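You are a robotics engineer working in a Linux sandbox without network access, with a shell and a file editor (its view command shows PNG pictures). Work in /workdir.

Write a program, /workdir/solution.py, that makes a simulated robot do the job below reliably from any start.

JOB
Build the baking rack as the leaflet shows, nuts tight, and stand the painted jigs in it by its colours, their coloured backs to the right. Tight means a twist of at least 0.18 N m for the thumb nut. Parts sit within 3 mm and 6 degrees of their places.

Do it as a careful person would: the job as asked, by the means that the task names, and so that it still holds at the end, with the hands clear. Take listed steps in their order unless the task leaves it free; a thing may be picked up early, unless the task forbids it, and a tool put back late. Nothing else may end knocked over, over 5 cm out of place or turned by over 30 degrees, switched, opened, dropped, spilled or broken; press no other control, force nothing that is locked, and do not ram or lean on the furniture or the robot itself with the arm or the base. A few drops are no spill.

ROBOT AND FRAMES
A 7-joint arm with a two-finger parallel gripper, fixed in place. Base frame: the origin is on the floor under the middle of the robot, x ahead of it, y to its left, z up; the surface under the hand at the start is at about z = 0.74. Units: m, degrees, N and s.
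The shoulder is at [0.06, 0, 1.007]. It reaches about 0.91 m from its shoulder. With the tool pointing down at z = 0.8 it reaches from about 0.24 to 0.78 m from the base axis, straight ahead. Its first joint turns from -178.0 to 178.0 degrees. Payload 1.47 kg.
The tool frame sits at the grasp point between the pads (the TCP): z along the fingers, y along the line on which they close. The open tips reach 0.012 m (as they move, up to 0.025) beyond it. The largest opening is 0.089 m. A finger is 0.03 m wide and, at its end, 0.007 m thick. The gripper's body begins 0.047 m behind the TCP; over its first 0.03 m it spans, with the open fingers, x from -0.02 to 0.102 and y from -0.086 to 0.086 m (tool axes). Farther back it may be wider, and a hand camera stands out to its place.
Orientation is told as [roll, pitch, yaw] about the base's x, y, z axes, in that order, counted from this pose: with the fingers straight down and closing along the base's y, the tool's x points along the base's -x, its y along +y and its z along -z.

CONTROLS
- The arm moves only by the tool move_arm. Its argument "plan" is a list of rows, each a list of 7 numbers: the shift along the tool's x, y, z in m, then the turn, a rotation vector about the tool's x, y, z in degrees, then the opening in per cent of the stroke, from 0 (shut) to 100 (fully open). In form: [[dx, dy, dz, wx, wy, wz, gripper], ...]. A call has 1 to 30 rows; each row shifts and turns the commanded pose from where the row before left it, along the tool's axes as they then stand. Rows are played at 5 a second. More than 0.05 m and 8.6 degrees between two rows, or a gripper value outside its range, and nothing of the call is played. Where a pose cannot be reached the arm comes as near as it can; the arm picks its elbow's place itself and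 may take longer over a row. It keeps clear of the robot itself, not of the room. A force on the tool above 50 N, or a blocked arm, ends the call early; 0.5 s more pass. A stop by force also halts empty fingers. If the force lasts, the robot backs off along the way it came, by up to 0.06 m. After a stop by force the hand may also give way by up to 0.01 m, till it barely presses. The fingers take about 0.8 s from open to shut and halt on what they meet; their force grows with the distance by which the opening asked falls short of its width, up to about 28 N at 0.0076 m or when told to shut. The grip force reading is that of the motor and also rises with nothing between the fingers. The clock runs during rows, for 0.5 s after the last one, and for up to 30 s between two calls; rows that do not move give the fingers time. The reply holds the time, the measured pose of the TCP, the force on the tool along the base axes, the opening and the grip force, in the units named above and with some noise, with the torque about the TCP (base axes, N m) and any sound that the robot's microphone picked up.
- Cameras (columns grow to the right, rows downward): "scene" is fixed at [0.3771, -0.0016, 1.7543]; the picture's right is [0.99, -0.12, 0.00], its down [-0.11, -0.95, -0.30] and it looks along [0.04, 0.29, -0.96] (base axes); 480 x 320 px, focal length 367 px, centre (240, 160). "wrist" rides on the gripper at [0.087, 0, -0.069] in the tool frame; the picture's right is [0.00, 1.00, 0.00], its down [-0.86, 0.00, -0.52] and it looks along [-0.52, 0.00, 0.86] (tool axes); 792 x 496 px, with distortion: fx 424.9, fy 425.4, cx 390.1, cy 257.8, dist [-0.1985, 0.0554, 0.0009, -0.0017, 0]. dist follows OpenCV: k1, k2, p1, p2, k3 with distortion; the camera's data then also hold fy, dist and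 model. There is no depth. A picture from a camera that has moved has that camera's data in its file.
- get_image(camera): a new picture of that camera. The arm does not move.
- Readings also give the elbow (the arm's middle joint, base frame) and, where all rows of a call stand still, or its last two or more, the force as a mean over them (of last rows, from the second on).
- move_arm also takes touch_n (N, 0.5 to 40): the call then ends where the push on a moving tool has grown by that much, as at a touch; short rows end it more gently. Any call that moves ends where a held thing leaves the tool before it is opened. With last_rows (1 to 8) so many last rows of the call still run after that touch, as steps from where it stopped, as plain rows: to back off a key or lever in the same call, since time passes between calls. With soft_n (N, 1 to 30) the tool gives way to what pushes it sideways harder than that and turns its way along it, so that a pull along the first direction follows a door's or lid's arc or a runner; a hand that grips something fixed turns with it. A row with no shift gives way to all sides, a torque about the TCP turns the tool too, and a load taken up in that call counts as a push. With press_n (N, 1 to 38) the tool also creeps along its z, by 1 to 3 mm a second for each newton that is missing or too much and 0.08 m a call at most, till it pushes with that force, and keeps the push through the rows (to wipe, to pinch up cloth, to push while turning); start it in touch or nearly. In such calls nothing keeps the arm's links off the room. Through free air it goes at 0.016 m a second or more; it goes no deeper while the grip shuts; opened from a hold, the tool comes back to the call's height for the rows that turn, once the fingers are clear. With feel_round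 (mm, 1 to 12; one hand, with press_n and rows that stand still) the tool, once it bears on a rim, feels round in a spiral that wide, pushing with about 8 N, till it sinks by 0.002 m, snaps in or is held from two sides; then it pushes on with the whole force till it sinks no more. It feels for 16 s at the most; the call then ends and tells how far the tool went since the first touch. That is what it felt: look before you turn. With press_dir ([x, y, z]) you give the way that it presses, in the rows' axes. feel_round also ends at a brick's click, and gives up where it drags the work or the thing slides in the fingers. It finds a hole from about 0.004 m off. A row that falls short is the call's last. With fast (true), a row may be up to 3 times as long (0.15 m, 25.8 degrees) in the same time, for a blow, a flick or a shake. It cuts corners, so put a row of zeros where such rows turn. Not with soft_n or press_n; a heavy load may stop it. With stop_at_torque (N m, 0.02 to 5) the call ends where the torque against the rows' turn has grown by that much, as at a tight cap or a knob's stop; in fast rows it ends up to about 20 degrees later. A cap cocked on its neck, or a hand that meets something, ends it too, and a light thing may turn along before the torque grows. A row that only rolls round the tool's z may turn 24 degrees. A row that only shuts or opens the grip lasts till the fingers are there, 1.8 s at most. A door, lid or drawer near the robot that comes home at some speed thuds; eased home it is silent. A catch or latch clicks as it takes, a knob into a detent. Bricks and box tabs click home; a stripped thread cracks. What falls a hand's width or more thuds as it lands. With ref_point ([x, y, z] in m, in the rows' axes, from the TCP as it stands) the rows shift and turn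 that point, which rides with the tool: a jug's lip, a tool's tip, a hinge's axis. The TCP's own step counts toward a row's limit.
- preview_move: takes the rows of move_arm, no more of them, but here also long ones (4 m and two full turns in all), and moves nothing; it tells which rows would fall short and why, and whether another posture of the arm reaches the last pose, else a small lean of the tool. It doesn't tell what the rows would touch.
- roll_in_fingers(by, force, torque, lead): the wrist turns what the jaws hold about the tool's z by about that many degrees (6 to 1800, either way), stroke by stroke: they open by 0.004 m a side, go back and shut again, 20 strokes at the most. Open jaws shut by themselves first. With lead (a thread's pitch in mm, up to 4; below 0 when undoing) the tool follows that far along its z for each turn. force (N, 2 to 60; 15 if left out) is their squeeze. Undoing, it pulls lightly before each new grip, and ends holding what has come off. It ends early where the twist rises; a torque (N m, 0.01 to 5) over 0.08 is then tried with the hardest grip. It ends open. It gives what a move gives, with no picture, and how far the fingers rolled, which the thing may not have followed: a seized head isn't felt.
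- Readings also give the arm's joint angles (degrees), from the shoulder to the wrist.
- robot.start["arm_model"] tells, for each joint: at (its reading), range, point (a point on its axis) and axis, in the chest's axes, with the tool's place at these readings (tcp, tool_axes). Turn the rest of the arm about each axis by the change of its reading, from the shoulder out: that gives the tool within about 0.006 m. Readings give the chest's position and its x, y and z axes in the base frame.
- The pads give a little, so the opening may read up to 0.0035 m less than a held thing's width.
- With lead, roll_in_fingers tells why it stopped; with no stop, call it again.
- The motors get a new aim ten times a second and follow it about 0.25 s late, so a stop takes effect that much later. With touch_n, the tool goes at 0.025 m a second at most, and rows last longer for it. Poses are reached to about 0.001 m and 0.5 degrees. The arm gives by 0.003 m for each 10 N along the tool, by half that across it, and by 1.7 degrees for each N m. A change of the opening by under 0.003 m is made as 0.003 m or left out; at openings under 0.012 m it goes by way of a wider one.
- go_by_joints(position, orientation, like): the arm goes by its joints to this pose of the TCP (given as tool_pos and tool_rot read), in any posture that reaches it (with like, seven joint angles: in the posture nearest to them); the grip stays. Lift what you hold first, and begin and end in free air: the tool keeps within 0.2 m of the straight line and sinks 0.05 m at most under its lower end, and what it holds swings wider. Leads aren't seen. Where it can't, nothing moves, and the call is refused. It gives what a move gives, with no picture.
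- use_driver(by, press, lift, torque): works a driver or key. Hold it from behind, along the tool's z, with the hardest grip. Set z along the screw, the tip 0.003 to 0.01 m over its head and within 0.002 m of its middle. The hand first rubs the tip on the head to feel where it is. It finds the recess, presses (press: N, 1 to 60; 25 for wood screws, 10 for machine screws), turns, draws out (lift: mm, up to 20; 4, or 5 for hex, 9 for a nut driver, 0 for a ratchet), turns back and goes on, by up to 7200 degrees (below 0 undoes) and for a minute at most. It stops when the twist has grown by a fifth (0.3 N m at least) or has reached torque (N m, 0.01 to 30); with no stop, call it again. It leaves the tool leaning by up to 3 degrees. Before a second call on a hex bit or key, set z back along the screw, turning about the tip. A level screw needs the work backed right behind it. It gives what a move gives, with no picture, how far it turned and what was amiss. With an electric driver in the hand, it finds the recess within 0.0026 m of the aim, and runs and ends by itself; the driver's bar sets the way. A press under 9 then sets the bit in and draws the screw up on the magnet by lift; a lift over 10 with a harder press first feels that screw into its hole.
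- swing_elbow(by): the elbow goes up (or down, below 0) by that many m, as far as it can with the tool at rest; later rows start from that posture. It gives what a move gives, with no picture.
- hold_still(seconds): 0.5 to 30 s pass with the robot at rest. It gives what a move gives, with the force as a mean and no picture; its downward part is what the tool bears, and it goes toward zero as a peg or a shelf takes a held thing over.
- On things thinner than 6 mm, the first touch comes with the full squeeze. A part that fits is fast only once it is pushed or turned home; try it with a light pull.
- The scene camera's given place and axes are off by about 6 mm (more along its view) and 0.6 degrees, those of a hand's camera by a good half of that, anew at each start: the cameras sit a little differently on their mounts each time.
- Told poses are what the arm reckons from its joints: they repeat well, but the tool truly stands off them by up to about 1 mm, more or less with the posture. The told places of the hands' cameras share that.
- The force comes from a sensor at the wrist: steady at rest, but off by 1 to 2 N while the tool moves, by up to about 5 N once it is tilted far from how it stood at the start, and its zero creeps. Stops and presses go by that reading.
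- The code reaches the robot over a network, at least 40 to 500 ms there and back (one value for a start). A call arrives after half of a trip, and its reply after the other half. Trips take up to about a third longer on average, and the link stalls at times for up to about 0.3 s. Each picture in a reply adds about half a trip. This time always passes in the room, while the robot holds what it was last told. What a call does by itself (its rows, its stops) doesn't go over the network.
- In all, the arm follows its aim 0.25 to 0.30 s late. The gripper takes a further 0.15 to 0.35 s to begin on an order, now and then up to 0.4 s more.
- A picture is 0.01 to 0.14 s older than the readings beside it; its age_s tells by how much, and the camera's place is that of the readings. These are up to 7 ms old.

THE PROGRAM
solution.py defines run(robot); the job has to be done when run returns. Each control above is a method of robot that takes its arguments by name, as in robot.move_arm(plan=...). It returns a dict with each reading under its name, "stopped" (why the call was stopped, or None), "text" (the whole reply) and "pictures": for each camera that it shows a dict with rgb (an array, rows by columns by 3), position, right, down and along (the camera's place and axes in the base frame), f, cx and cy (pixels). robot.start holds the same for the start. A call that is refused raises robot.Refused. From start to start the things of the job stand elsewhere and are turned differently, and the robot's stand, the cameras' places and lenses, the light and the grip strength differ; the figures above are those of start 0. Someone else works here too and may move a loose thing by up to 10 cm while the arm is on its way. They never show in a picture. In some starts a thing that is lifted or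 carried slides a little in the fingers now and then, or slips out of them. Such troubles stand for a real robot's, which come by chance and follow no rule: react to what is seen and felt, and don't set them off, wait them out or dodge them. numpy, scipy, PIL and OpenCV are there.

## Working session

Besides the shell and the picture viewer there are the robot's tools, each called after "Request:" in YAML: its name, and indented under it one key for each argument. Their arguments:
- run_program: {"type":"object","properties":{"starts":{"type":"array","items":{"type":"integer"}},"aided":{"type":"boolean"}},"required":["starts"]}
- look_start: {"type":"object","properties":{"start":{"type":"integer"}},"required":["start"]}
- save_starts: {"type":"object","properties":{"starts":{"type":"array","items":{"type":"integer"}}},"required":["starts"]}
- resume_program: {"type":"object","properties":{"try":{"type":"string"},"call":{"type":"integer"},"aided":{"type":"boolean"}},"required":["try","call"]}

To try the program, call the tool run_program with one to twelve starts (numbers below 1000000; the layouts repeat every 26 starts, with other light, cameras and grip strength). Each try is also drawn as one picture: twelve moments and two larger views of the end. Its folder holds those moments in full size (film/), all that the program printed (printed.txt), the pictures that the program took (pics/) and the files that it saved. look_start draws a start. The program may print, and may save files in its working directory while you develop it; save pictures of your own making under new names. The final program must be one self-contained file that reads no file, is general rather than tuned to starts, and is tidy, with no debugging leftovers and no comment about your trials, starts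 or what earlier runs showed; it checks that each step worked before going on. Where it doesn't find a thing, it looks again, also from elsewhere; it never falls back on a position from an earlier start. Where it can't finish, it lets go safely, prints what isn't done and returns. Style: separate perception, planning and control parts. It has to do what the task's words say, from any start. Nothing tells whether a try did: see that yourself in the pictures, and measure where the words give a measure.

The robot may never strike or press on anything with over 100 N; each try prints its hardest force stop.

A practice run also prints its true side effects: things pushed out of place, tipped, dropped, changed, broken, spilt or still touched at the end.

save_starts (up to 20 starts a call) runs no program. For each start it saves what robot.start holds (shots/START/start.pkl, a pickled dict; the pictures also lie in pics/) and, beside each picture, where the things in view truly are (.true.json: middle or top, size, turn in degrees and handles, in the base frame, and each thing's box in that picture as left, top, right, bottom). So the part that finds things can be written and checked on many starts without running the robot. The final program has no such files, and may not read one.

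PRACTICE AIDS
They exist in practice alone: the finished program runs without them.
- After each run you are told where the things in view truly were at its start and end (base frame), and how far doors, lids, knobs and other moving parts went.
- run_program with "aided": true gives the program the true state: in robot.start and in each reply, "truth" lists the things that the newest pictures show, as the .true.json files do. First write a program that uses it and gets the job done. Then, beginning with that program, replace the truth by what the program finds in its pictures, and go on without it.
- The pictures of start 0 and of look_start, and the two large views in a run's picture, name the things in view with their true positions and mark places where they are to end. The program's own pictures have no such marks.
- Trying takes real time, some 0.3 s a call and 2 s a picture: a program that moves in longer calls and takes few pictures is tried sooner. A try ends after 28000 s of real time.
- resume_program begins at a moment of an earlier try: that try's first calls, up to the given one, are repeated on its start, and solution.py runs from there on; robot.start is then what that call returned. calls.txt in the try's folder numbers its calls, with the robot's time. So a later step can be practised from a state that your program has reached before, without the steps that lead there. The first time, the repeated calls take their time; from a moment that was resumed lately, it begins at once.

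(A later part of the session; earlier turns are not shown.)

Request:
run_program:
  starts: [39,65,143,50,35,61,42,66,37,46]
  aided: true

```text
start 39: the program ran to its end; ended at 481 s after 190 calls; force stops 0; side effects: none; picture: runs/027_start39/film.png
truly, at the start (base frame, m): baking stand middle [0.59, 0.216, 0.779], turned -45.0 degrees; slotted bar middle [0.463, 0.033, 0.754], turned 147.0 degrees; short spacer middle [0.488, 0.161, 0.752], turned 98.0 degrees; short spacer middle [0.579, -0.052, 0.752], turned -105.0 degrees; slotted bar middle [0.479, 0.101, 0.754], turned 137.0 degrees; long spacer middle [0.862, 0.026, 0.765], turned 29.0 degrees; long spacer middle [0.541, 0.087, 0.765], turned 69.0 degrees; blue bait fish jig middle [0.441, 0.392, 0.784], turned -50.0 degrees; bronze bait fish jig middle [0.342, 0.367, 0.784], turned -50.0 degrees; pink bait fish jig middle [0.533, 0.381, 0.746], turned 10.0 degrees; bronze bait fish jig middle [0.377, 0.396, 0.784], turned -50.0 degrees; blue bait fish jig middle [0.329, 0.185, 0.745], turned 133.0 degrees; bronze bait fish jig middle [0.59, 0.568, 0.745], turned 95.0 degrees; green bait fish jig middle [0.455, 0.227, 0.747], turned -63.0 degrees; pink bait fish jig middle [0.242, 0.248, 0.745], turned -140.0 degrees; green bait fish jig middle [0.413, 0.426, 0.784], turned -50.0 degrees
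truly, at the end (base frame, m): baking stand middle [0.59, 0.216, 0.779], turned -45.0 degrees; slotted bar middle [0.463, 0.033, 0.754], turned 147.0 degrees; short spacer middle [0.488, 0.161, 0.752], turned 98.0 degrees; short spacer middle [0.579, -0.052, 0.752], turned -105.0 degrees; slotted bar middle [0.479, 0.101, 0.754], turned 137.0 degrees; long spacer middle [0.862, 0.026, 0.765], turned 29.0 degrees; long spacer middle [0.541, 0.087, 0.765], turned 69.0 degrees; blue bait fish jig middle [0.441, 0.392, 0.785], turned -50.0 degrees; bronze bait fish jig middle [0.342, 0.367, 0.785], turned -50.0 degrees; pink bait fish jig middle [0.533, 0.381, 0.746], turned 10.0 degrees; bronze bait fish jig middle [0.377, 0.396, 0.785], turned -50.0 degrees; blue bait fish jig middle [0.329, 0.185, 0.745], turned 133.0 degrees; bronze bait fish jig middle [0.508, 0.567, 0.743], turned 97.0 degrees; green bait fish jig middle [0.399, 0.235, 0.745], turned -66.0 degrees; pink bait fish jig middle [0.294, 0.227, 0.745], turned -95.0 degrees; green bait fish jig middle [0.413, 0.426, 0.785], turned -50.0 degrees
TIME
cpu 99 pics 57 undone 20

start 65: the program ran to its end; ended at 482 s after 204 calls; force stops 0; side effects: none; picture: runs/027_start65/film.png
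truly, at the start (base frame, m): baking stand middle [0.59, 0.216, 0.779], turned -45.0 degrees; slotted bar middle [0.463, 0.033, 0.754], turned 147.0 degrees; short spacer middle [0.488, 0.161, 0.752], turned 98.0 degrees; short spacer middle [0.579, -0.052, 0.752], turned -105.0 degrees; slotted bar middle [0.479, 0.101, 0.754], turned 137.0 degrees; long spacer middle [0.862, 0.026, 0.765], turned 29.0 degrees; long spacer middle [0.541, 0.087, 0.765], turned 69.0 degrees; blue bait fish jig middle [0.441, 0.392, 0.784], turned -50.0 degrees; bronze bait fish jig middle [0.342, 0.367, 0.784], turned -50.0 degrees; pink bait fish jig middle [0.533, 0.381, 0.746], turned 10.0 degrees; bronze bait fish jig middle [0.377, 0.396, 0.784], turned -50.0 degrees; blue bait fish jig middle [0.329, 0.185, 0.745], turned 133.0 degrees; bronze bait fish jig middle [0.59, 0.568, 0.745], turned 95.0 degrees; green bait fish jig middle [0.455, 0.227, 0.747], turned -63.0 degrees; pink bait fish jig middle [0.242, 0.248, 0.745], turned -140.0 degrees; green bait fish jig middle [0.413, 0.426, 0.784], turned -50.0 degrees
truly, at the end (base frame, m): baking stand middle [0.59, 0.216, 0.779], turned -45.0 degrees; slotted bar middle [0.463, 0.033, 0.754], turned 147.0 degrees; slotted bar middle [0.479, 0.101, 0.754], turned 137.0 degrees; long spacer middle [0.862, 0.026, 0.765], turned 29.0 degrees; long spacer middle [0.541, 0.087, 0.765], turned 69.0 degrees; blue bait fish jig middle [0.441, 0.392, 0.785], turned -50.0 degrees; bronze bait fish jig middle [0.342, 0.367, 0.785], turned -50.0 degrees; pink bait fish jig middle [0.511, 0.362, 0.745], turned 10.0 degrees; bronze bait fish jig middle [0.377, 0.396, 0.785], turned -50.0 degrees; blue bait fish jig middle [0.346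, 0.184, 0.745], turned 157.0 degrees; bronze bait fish jig middle [0.497, 0.565, 0.745], turned 97.0 degrees; green bait fish jig middle [0.457, 0.286, 0.747], turned -56.0 degrees; pink bait fish jig middle [0.308, 0.238, 0.745], turned -112.0 degrees; green bait fish jig middle [0.413, 0.426, 0.785], turned -50.0 degrees; thumb nut middle [0.622, -0.016, 0.759], turned -45.0 degrees; thumb nut middle [0.689, -0.139, 0.747], turned 139.0 degrees
TIME
cpu 114 pics 61 undone 20

start 143: the program ran to its end; ended at 482 s after 191 calls; force stops 0; side effects: bake jig low2 is still touched; picture: runs/027_start143/film.png
truly, at the start (base frame, m): baking stand middle [0.59, 0.216, 0.779], turned -45.0 degrees; slotted bar middle [0.463, 0.033, 0.754], turned 147.0 degrees; short spacer middle [0.488, 0.161, 0.752], turned 98.0 degrees; short spacer middle [0.579, -0.052, 0.752], turned -105.0 degrees; slotted bar middle [0.479, 0.101, 0.754], turned 137.0 degrees; long spacer middle [0.862, 0.026, 0.765], turned 29.0 degrees; long spacer middle [0.541, 0.087, 0.765], turned 69.0 degrees; blue bait fish jig middle [0.441, 0.392, 0.784], turned -50.0 degrees; bronze bait fish jig middle [0.342, 0.367, 0.784], turned -50.0 degrees; pink bait fish jig middle [0.533, 0.381, 0.746], turned 10.0 degrees; bronze bait fish jig middle [0.377, 0.396, 0.784], turned -50.0 degrees; blue bait fish jig middle [0.329, 0.185, 0.745], turned 133.0 degrees; bronze bait fish jig middle [0.59, 0.568, 0.745], turned 95.0 degrees; green bait fish jig middle [0.455, 0.227, 0.747], turned -63.0 degrees; pink bait fish jig middle [0.242, 0.248, 0.745], turned -140.0 degrees; green bait fish jig middle [0.413, 0.426, 0.784], turned -50.0 degrees
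truly, at the end (base frame, m): baking stand middle [0.59, 0.216, 0.779], turned -45.0 degrees; slotted bar middle [0.463, 0.033, 0.754], turned 147.0 degrees; short spacer middle [0.488, 0.161, 0.752], turned 98.0 degrees; short spacer middle [0.579, -0.052, 0.752], turned -105.0 degrees; slotted bar middle [0.479, 0.101, 0.754], turned 137.0 degrees; long spacer middle [0.862, 0.026, 0.765], turned 29.0 degrees; long spacer middle [0.541, 0.087, 0.765], turned 69.0 degrees; blue bait fish jig middle [0.441, 0.392, 0.785], turned -50.0 degrees; bronze bait fish jig middle [0.342, 0.367, 0.785], turned -50.0 degrees; pink bait fish jig middle [0.533, 0.381, 0.746], turned 10.0 degrees; bronze bait fish jig middle [0.377, 0.396, 0.785], turned -50.0 degrees; blue bait fish jig middle [0.379, 0.216, 0.745], turned 141.0 degrees; bronze bait fish jig middle [0.505, 0.57, 0.745], turned 96.0 degrees; green bait fish jig middle [0.489, 0.214, 0.748], turned -84.0 degrees; pink bait fish jig middle [0.317, 0.141, 0.745], turned -142.0 degrees; green bait fish jig middle [0.413, 0.426, 0.785], turned -50.0 degrees
TIME
cpu 100 pics 57 undone 20

start 50: the program ran to its end; ended at 481 s after 220 calls; force stops 0; side effects: none; picture: runs/027_start50/film.png
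truly, at the start (base frame, m): baking stand middle [0.597, 0.42, 0.779], turned -45.0 degrees; slotted bar middle [0.443, 0.269, 0.754], turned -37.0 degrees; short spacer middle [0.45, 0.443, 0.752], turned -10.0 degrees; short spacer middle [0.537, 0.146, 0.752], turned -2.0 degrees; slotted bar middle [0.496, 0.329, 0.754], turned -46.0 degrees; long spacer middle [0.6, 0.54, 0.765], turned 16.0 degrees; long spacer middle [0.712, 0.134, 0.765], turned -49.0 degrees; blue bait fish jig middle [0.442, 0.556, 0.784], turned -45.0 degrees; bronze bait fish jig middle [0.346, 0.522, 0.784], turned -45.0 degrees; pink bait fish jig middle [0.503, 0.612, 0.745], turned -137.0 degrees; bronze bait fish jig middle [0.379, 0.555, 0.784], turned -45.0 degrees; blue bait fish jig middle [0.331, 0.418, 0.745], turned 51.0 degrees; bronze bait fish jig middle [0.449, 0.706, 0.745], turned 30.0 degrees; green bait fish jig middle [0.41, 0.524, 0.784], turned -45.0 degrees; pink bait fish jig middle [0.261, 0.455, 0.745], turned -134.0 degrees; green bait fish jig middle [0.382, 0.645, 0.745], turned 80.0 degrees
truly, at the end (base frame, m): baking stand middle [0.597, 0.42, 0.779], turned -45.0 degrees; slotted bar middle [0.443, 0.269, 0.754], turned -37.0 degrees; short spacer middle [0.45, 0.443, 0.752], turned -10.0 degrees; slotted bar middle [0.496, 0.329, 0.754], turned -46.0 degrees; long spacer middle [0.6, 0.54, 0.765], turned 16.0 degrees; long spacer middle [0.712, 0.134, 0.765], turned -49.0 degrees; blue bait fish jig middle [0.442, 0.556, 0.784], turned -45.0 degrees; bronze bait fish jig middle [0.346, 0.522, 0.784], turned -45.0 degrees; pink bait fish jig middle [0.56, 0.57, 0.745], turned -128.0 degrees; bronze bait fish jig middle [0.379, 0.555, 0.784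], turned -45.0 degrees; blue bait fish jig middle [0.331, 0.418, 0.745], turned 51.0 degrees; bronze bait fish jig middle [0.448, 0.673, 0.745], turned 55.0 degrees; green bait fish jig middle [0.41, 0.524, 0.784], turned -45.0 degrees; green bait fish jig middle [0.382, 0.645, 0.745], turned 80.0 degrees; bronze bait fish jig middle [0.377, 0.491, 0.784], turned -45.0 degrees; thumb nut middle [0.575, 0.178, 0.75], turned -52.0 degrees
TIME
cpu 113 pics 62 undone 20

start 35: the program ran to its end; ended at 469 s after 180 calls; force stops 0; side effects: none; picture: runs/027_start35/film.png
truly, at the start (base frame, m): baking stand middle [0.661, 0.216, 0.779], turned -45.0 degrees; slotted bar middle [0.535, 0.072, 0.754], turned 143.0 degrees; short spacer middle [0.852, -0.02, 0.747], turned -137.0 degrees; short spacer middle [0.909, 0.001, 0.752], turned -33.0 degrees; slotted bar middle [0.576, 0.137, 0.754], turned -43.0 degrees; long spacer middle [0.926, 0.082, 0.765], turned 45.0 degrees; long spacer middle [0.835, 0.17, 0.765], turned -10.0 degrees; blue bait fish jig middle [0.514, 0.345, 0.784], turned -45.0 degrees; bronze bait fish jig middle [0.381, 0.322, 0.745], turned 148.0 degrees; pink bait fish jig middle [0.591, 0.367, 0.745], turned 1.0 degrees; bronze bait fish jig middle [0.449, 0.343, 0.784], turned -45.0 degrees; blue bait fish jig middle [0.335, 0.163, 0.743], turned -177.0 degrees; bronze bait fish jig middle [0.514, 0.408, 0.784], turned -45.0 degrees; green bait fish jig middle [0.524, 0.317, 0.771], turned -178.0 degrees; pink bait fish jig middle [0.368, 0.243, 0.745], turned 46.0 degrees; green bait fish jig middle [0.482, 0.375, 0.784], turned -45.0 degrees
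truly, at the end (base frame, m): baking stand middle [0.661, 0.216, 0.779], turned -45.0 degrees; slotted bar middle [0.535, 0.072, 0.754], turned 143.0 degrees; short spacer middle [0.852, -0.02, 0.747], turned -137.0 degrees; short spacer middle [0.909, 0.001, 0.752], turned -33.0 degrees; slotted bar middle [0.576, 0.137, 0.754], turned -43.0 degrees; long spacer middle [0.926, 0.082, 0.765], turned 45.0 degrees; long spacer middle [0.835, 0.17, 0.765], turned -10.0 degrees; blue bait fish jig middle [0.514, 0.345, 0.784], turned -45.0 degrees; bronze bait fish jig middle [0.403, 0.37, 0.745], turned 158.0 degrees; pink bait fish jig middle [0.591, 0.367, 0.745], turned 1.0 degrees; bronze bait fish jig middle [0.449, 0.343, 0.785], turned -45.0 degrees; blue bait fish jig middle [0.335, 0.163, 0.743], turned -177.0 degrees; bronze bait fish jig middle [0.514, 0.408, 0.785], turned -45.0 degrees; green bait fish jig middle [0.561, 0.297, 0.748], turned -66.0 degrees; pink bait fish jig middle [0.35, 0.264, 0.745], turned 44.0 degrees; green bait fish jig middle [0.482, 0.375, 0.785], turned -45.0 degrees
TIME
cpu 100 pics 55 undone 20

start 61: the program ran to its end; ended at 483 s after 228 calls; force stops 0; side effects: bake jig low2 is still touched; picture: runs/027_start61/film.png
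truly, at the start (base frame, m): baking stand middle [0.661, 0.216, 0.779], turned -45.0 degrees; slotted bar middle [0.535, 0.072, 0.754], turned 143.0 degrees; short spacer middle [0.852, -0.02, 0.747], turned -137.0 degrees; short spacer middle [0.909, 0.001, 0.752], turned -33.0 degrees; slotted bar middle [0.576, 0.137, 0.754], turned -43.0 degrees; long spacer middle [0.926, 0.082, 0.765], turned 45.0 degrees; long spacer middle [0.835, 0.17, 0.765], turned -10.0 degrees; blue bait fish jig middle [0.514, 0.345, 0.784], turned -45.0 degrees; bronze bait fish jig middle [0.381, 0.322, 0.745], turned 148.0 degrees; pink bait fish jig middle [0.591, 0.367, 0.745], turned 1.0 degrees; bronze bait fish jig middle [0.449, 0.343, 0.784], turned -45.0 degrees; blue bait fish jig middle [0.335, 0.163, 0.743], turned -177.0 degrees; bronze bait fish jig middle [0.514, 0.408, 0.784], turned -45.0 degrees; green bait fish jig middle [0.524, 0.317, 0.771], turned -178.0 degrees; pink bait fish jig middle [0.368, 0.243, 0.745], turned 46.0 degrees; green bait fish jig middle [0.482, 0.375, 0.784], turned -45.0 degrees
truly, at the end (base frame, m): baking stand middle [0.661, 0.216, 0.779], turned -45.0 degrees; slotted bar middle [0.535, 0.072, 0.754], turned 143.0 degrees; short spacer middle [0.852, -0.02, 0.747], turned -137.0 degrees; short spacer middle [0.909, 0.001, 0.752], turned -33.0 degrees; slotted bar middle [0.576, 0.138, 0.754], turned -43.0 degrees; long spacer middle [0.926, 0.082, 0.765], turned 45.0 degrees; long spacer middle [0.835, 0.17, 0.765], turned -10.0 degrees; blue bait fish jig middle [0.414, 0.245, 0.784], turned -45.0 degrees; bronze bait fish jig middle [0.343, 0.293, 0.745], turned 149.0 degrees; pink bait fish jig middle [0.591, 0.367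, 0.745], turned 1.0 degrees; bronze bait fish jig middle [0.449, 0.343, 0.785], turned -45.0 degrees; blue bait fish jig middle [0.335, 0.163, 0.743], turned -177.0 degrees; bronze bait fish jig middle [0.514, 0.408, 0.785], turned -45.0 degrees; green bait fish jig middle [0.499, 0.144, 0.745], turned -152.0 degrees; pink bait fish jig middle [0.392, 0.199, 0.745], turned 54.0 degrees; green bait fish jig middle [0.482, 0.375, 0.785], turned -45.0 degrees
TIME
cpu 91 pics 60 undone 20

start 42: the program ran to its end; ended at 340 s after 155 calls; force stops 0; side effects: none; picture: runs/027_start42/film.png
truly, at the start (base frame, m): baking stand middle [0.607, 0.293, 0.779], turned -46.0 degrees; slotted bar middle [0.444, 0.143, 0.754], turned -59.0 degrees; short spacer middle [0.582, 0.021, 0.752], turned -40.0 degrees; short spacer middle [0.836, 0.137, 0.752], turned -74.0 degrees; slotted bar middle [0.53, 0.196, 0.754], turned -30.0 degrees; long spacer middle [0.787, 0.05, 0.765], turned 62.0 degrees; long spacer middle [0.668, -0.002, 0.777], turned -132.0 degrees; blue bait fish jig middle [0.464, 0.415, 0.775], turned -122.0 degrees; bronze bait fish jig middle [0.346, 0.381, 0.784], turned -45.0 degrees; pink bait fish jig middle [0.512, 0.426, 0.745], turned 144.0 degrees; bronze bait fish jig middle [0.379, 0.413, 0.784], turned -45.0 degrees; blue bait fish jig middle [0.253, 0.264, 0.743], turned 168.0 degrees; bronze bait fish jig middle [0.392, 0.501, 0.745], turned 104.0 degrees; green bait fish jig middle [0.41, 0.382, 0.785], turned -45.0 degrees; pink bait fish jig middle [0.284, 0.361, 0.745], turned -4.0 degrees; green bait fish jig middle [0.411, 0.446, 0.784], turned -45.0 degrees
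truly, at the end (base frame, m): baking stand middle [0.607, 0.293, 0.779], turned -46.0 degrees; slotted bar middle [0.444, 0.143, 0.754], turned -59.0 degrees; short spacer middle [0.582, 0.021, 0.752], turned -40.0 degrees; short spacer middle [0.836, 0.137, 0.752], turned -74.0 degrees; slotted bar middle [0.53, 0.196, 0.754], turned -30.0 degrees; long spacer middle [0.787, 0.05, 0.765], turned 62.0 degrees; long spacer middle [0.668, -0.002, 0.777], turned -132.0 degrees; blue bait fish jig middle [0.388, 0.339, 0.785], turned 135.0 degrees; bronze bait fish jig middle [0.346, 0.381, 0.785], turned -45.0 degrees; pink bait fish jig middle [0.512, 0.426, 0.745], turned 144.0 degrees; bronze bait fish jig middle [0.379, 0.413, 0.785], turned -45.0 degrees; blue bait fish jig middle [0.253, 0.264, 0.743], turned 168.0 degrees; bronze bait fish jig middle [0.392, 0.501, 0.745], turned 104.0 degrees; green bait fish jig middle [0.41, 0.382, 0.785], turned -45.0 degrees; pink bait fish jig middle [0.284, 0.361, 0.745], turned -4.0 degrees; green bait fish jig middle [0.411, 0.446, 0.785], turned -45.0 degrees
TIME
cpu 89 pics 46 undone 20

start 66: the program ran to its end; ended at 232 s after 109 calls; force stops 0; side effects: none; picture: runs/027_start66/film.png
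truly, at the start (base frame, m): baking stand middle [0.59, 0.216, 0.779], turned -45.0 degrees; slotted bar middle [0.488, 0.104, 0.754], turned -54.0 degrees; short spacer middle [0.791, -0.023, 0.752], turned -94.0 degrees; short spacer middle [0.599, 0.014, 0.752], turned -145.0 degrees; slotted bar middle [0.436, 0.064, 0.754], turned 138.0 degrees; long spacer middle [0.767, 0.146, 0.765], turned 118.0 degrees; long spacer middle [0.677, 0.25, 0.765], turned 19.0 degrees; blue bait fish jig middle [0.442, 0.344, 0.784], turned -45.0 degrees; bronze bait fish jig middle [0.346, 0.31, 0.784], turned -45.0 degrees; pink bait fish jig middle [0.534, 0.389, 0.745], turned 45.0 degrees; bronze bait fish jig middle [0.371, 0.374, 0.745], turned -34.0 degrees; blue bait fish jig middle [0.393, 0.232, 0.745], turned 145.0 degrees; bronze bait fish jig middle [0.474, 0.444, 0.745], turned -96.0 degrees; green bait fish jig middle [0.41, 0.312, 0.784], turned -45.0 degrees; pink bait fish jig middle [0.294, 0.305, 0.745], turned -56.0 degrees; green bait fish jig middle [0.393, 0.424, 0.745], turned 96.0 degrees
truly, at the end (base frame, m): baking stand middle [0.59, 0.216, 0.779], turned -45.0 degrees; slotted bar middle [0.488, 0.104, 0.754], turned -54.0 degrees; short spacer middle [0.791, -0.023, 0.752], turned -94.0 degrees; short spacer middle [0.599, 0.014, 0.752], turned -145.0 degrees; slotted bar middle [0.436, 0.064, 0.754], turned 138.0 degrees; long spacer middle [0.767, 0.146, 0.765], turned 118.0 degrees; long spacer middle [0.677, 0.25, 0.765], turned 19.0 degrees; blue bait fish jig middle [0.442, 0.344, 0.784], turned -45.0 degrees; bronze bait fish jig middle [0.346, 0.31, 0.784], turned -45.0 degrees; pink bait fish jig middle [0.607, 0.327, 0.745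], turned 45.0 degrees; bronze bait fish jig middle [0.371, 0.374, 0.745], turned -34.0 degrees; blue bait fish jig middle [0.393, 0.232, 0.745], turned 145.0 degrees; bronze bait fish jig middle [0.483, 0.482, 0.745], turned -95.0 degrees; green bait fish jig middle [0.41, 0.312, 0.784], turned -45.0 degrees; pink bait fish jig middle [0.294, 0.305, 0.745], turned -56.0 degrees; green bait fish jig middle [0.393, 0.424, 0.745], turned 96.0 degrees
TIME
cpu 68 pics 35 undone 20

start 37: the program ran to its end; ended at 257 s after 117 calls; force stops 0; side effects: none; picture: runs/027_start37/film.png
truly, at the start (base frame, m): baking stand middle [0.571, 0.399, 0.779], turned -43.0 degrees; slotted bar middle [0.424, 0.276, 0.754], turned -41.0 degrees; short spacer middle [0.753, 0.129, 0.752], turned 87.0 degrees; short spacer middle [0.544, 0.182, 0.752], turned 59.0 degrees; slotted bar middle [0.47, 0.301, 0.754], turned -45.0 degrees; long spacer middle [0.588, 0.038, 0.765], turned -110.0 degrees; long spacer middle [0.47, 0.163, 0.765], turned -130.0 degrees; blue bait fish jig middle [0.407, 0.521, 0.784], turned -45.0 degrees; bronze bait fish jig middle [0.288, 0.518, 0.745], turned 127.0 degrees; pink bait fish jig middle [0.472, 0.574, 0.745], turned 52.0 degrees; bronze bait fish jig middle [0.343, 0.519, 0.784], turned -45.0 degrees; blue bait fish jig middle [0.256, 0.377, 0.745], turned 58.0 degrees; bronze bait fish jig middle [0.358, 0.604, 0.745], turned 135.0 degrees; green bait fish jig middle [0.374, 0.488, 0.784], turned -45.0 degrees; pink bait fish jig middle [0.225, 0.41, 0.745], turned -114.0 degrees; green bait fish jig middle [0.332, 0.561, 0.745], turned -65.0 degrees
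truly, at the end (base frame, m): baking stand middle [0.571, 0.399, 0.779], turned -43.0 degrees; slotted bar middle [0.424, 0.276, 0.754], turned -41.0 degrees; short spacer middle [0.753, 0.129, 0.752], turned 87.0 degrees; short spacer middle [0.544, 0.182, 0.752], turned 59.0 degrees; slotted bar middle [0.47, 0.301, 0.754], turned -45.0 degrees; long spacer middle [0.588, 0.038, 0.765], turned -110.0 degrees; long spacer middle [0.47, 0.163, 0.765], turned -130.0 degrees; blue bait fish jig middle [0.407, 0.521, 0.785], turned -45.0 degrees; bronze bait fish jig middle [0.288, 0.518, 0.745], turned 127.0 degrees; pink bait fish jig middle [0.453, 0.618, 0.745], turned 50.0 degrees; bronze bait fish jig middle [0.343, 0.519, 0.785], turned -45.0 degrees; bronze bait fish jig middle [0.358, 0.613, 0.745], turned 139.0 degrees; green bait fish jig middle [0.374, 0.488, 0.785], turned -45.0 degrees; pink bait fish jig middle [0.225, 0.41, 0.745], turned -114.0 degrees; green bait fish jig middle [0.332, 0.561, 0.745], turned -65.0 degrees; bronze bait fish jig middle [0.395, 0.423, 0.745], turned -178.0 degrees
TIME
cpu 77 pics 40 undone 20

start 46: the program ran to its end; ended at 481 s after 212 calls; force stops 0; side effects: none; picture: runs/027_start46/film.png
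truly, at the start (base frame, m): baking stand middle [0.618, 0.325, 0.779], turned -41.0 degrees; slotted bar middle [0.448, 0.218, 0.754], turned -44.0 degrees; short spacer middle [0.614, 0.008, 0.752], turned -30.0 degrees; short spacer middle [0.849, 0.123, 0.752], turned 140.0 degrees; slotted bar middle [0.537, 0.262, 0.754], turned -48.0 degrees; long spacer middle [0.696, 0.385, 0.765], turned 66.0 degrees; long spacer middle [0.845, 0.213, 0.765], turned 121.0 degrees; blue bait fish jig middle [0.478, 0.45, 0.784], turned -45.0 degrees; bronze bait fish jig middle [0.381, 0.416, 0.784], turned -45.0 degrees; pink bait fish jig middle [0.528, 0.528, 0.745], turned -108.0 degrees; bronze bait fish jig middle [0.407, 0.462, 0.775], turned 58.0 degrees; blue bait fish jig middle [0.38, 0.353, 0.784], turned -45.0 degrees; bronze bait fish jig middle [0.559, 0.633, 0.745], turned 133.0 degrees; green bait fish jig middle [0.445, 0.418, 0.784], turned -45.0 degrees; pink bait fish jig middle [0.29, 0.4, 0.745], turned -78.0 degrees; green bait fish jig middle [0.396, 0.503, 0.745], turned 143.0 degrees
truly, at the end (base frame, m): baking stand middle [0.618, 0.325, 0.779], turned -41.0 degrees; slotted bar middle [0.448, 0.218, 0.754], turned -44.0 degrees; short spacer middle [0.614, 0.008, 0.752], turned -30.0 degrees; short spacer middle [0.849, 0.123, 0.752], turned 140.0 degrees; slotted bar middle [0.537, 0.262, 0.754], turned -48.0 degrees; long spacer middle [0.696, 0.385, 0.765], turned 66.0 degrees; long spacer middle [0.845, 0.213, 0.765], turned 121.0 degrees; blue bait fish jig middle [0.478, 0.45, 0.785], turned -45.0 degrees; pink bait fish jig middle [0.528, 0.528, 0.745], turned -108.0 degrees; bronze bait fish jig middle [0.381, 0.481, 0.745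], turned 126.0 degrees; bronze bait fish jig middle [0.535, 0.595, 0.745], turned 133.0 degrees; green bait fish jig middle [0.445, 0.418, 0.785], turned -45.0 degrees; bronze bait fish jig middle [0.413, 0.385, 0.785], turned -45.0 degrees; thumb nut middle [0.566, 0.032, 0.747], turned 65.0 degrees; thumb nut middle [0.677, 0.022, 0.759], turned -83.0 degrees; thumb nut middle [0.688, 0.129, 0.759], turned -48.0 degrees
TIME
cpu 112 pics 60 undone 20
```

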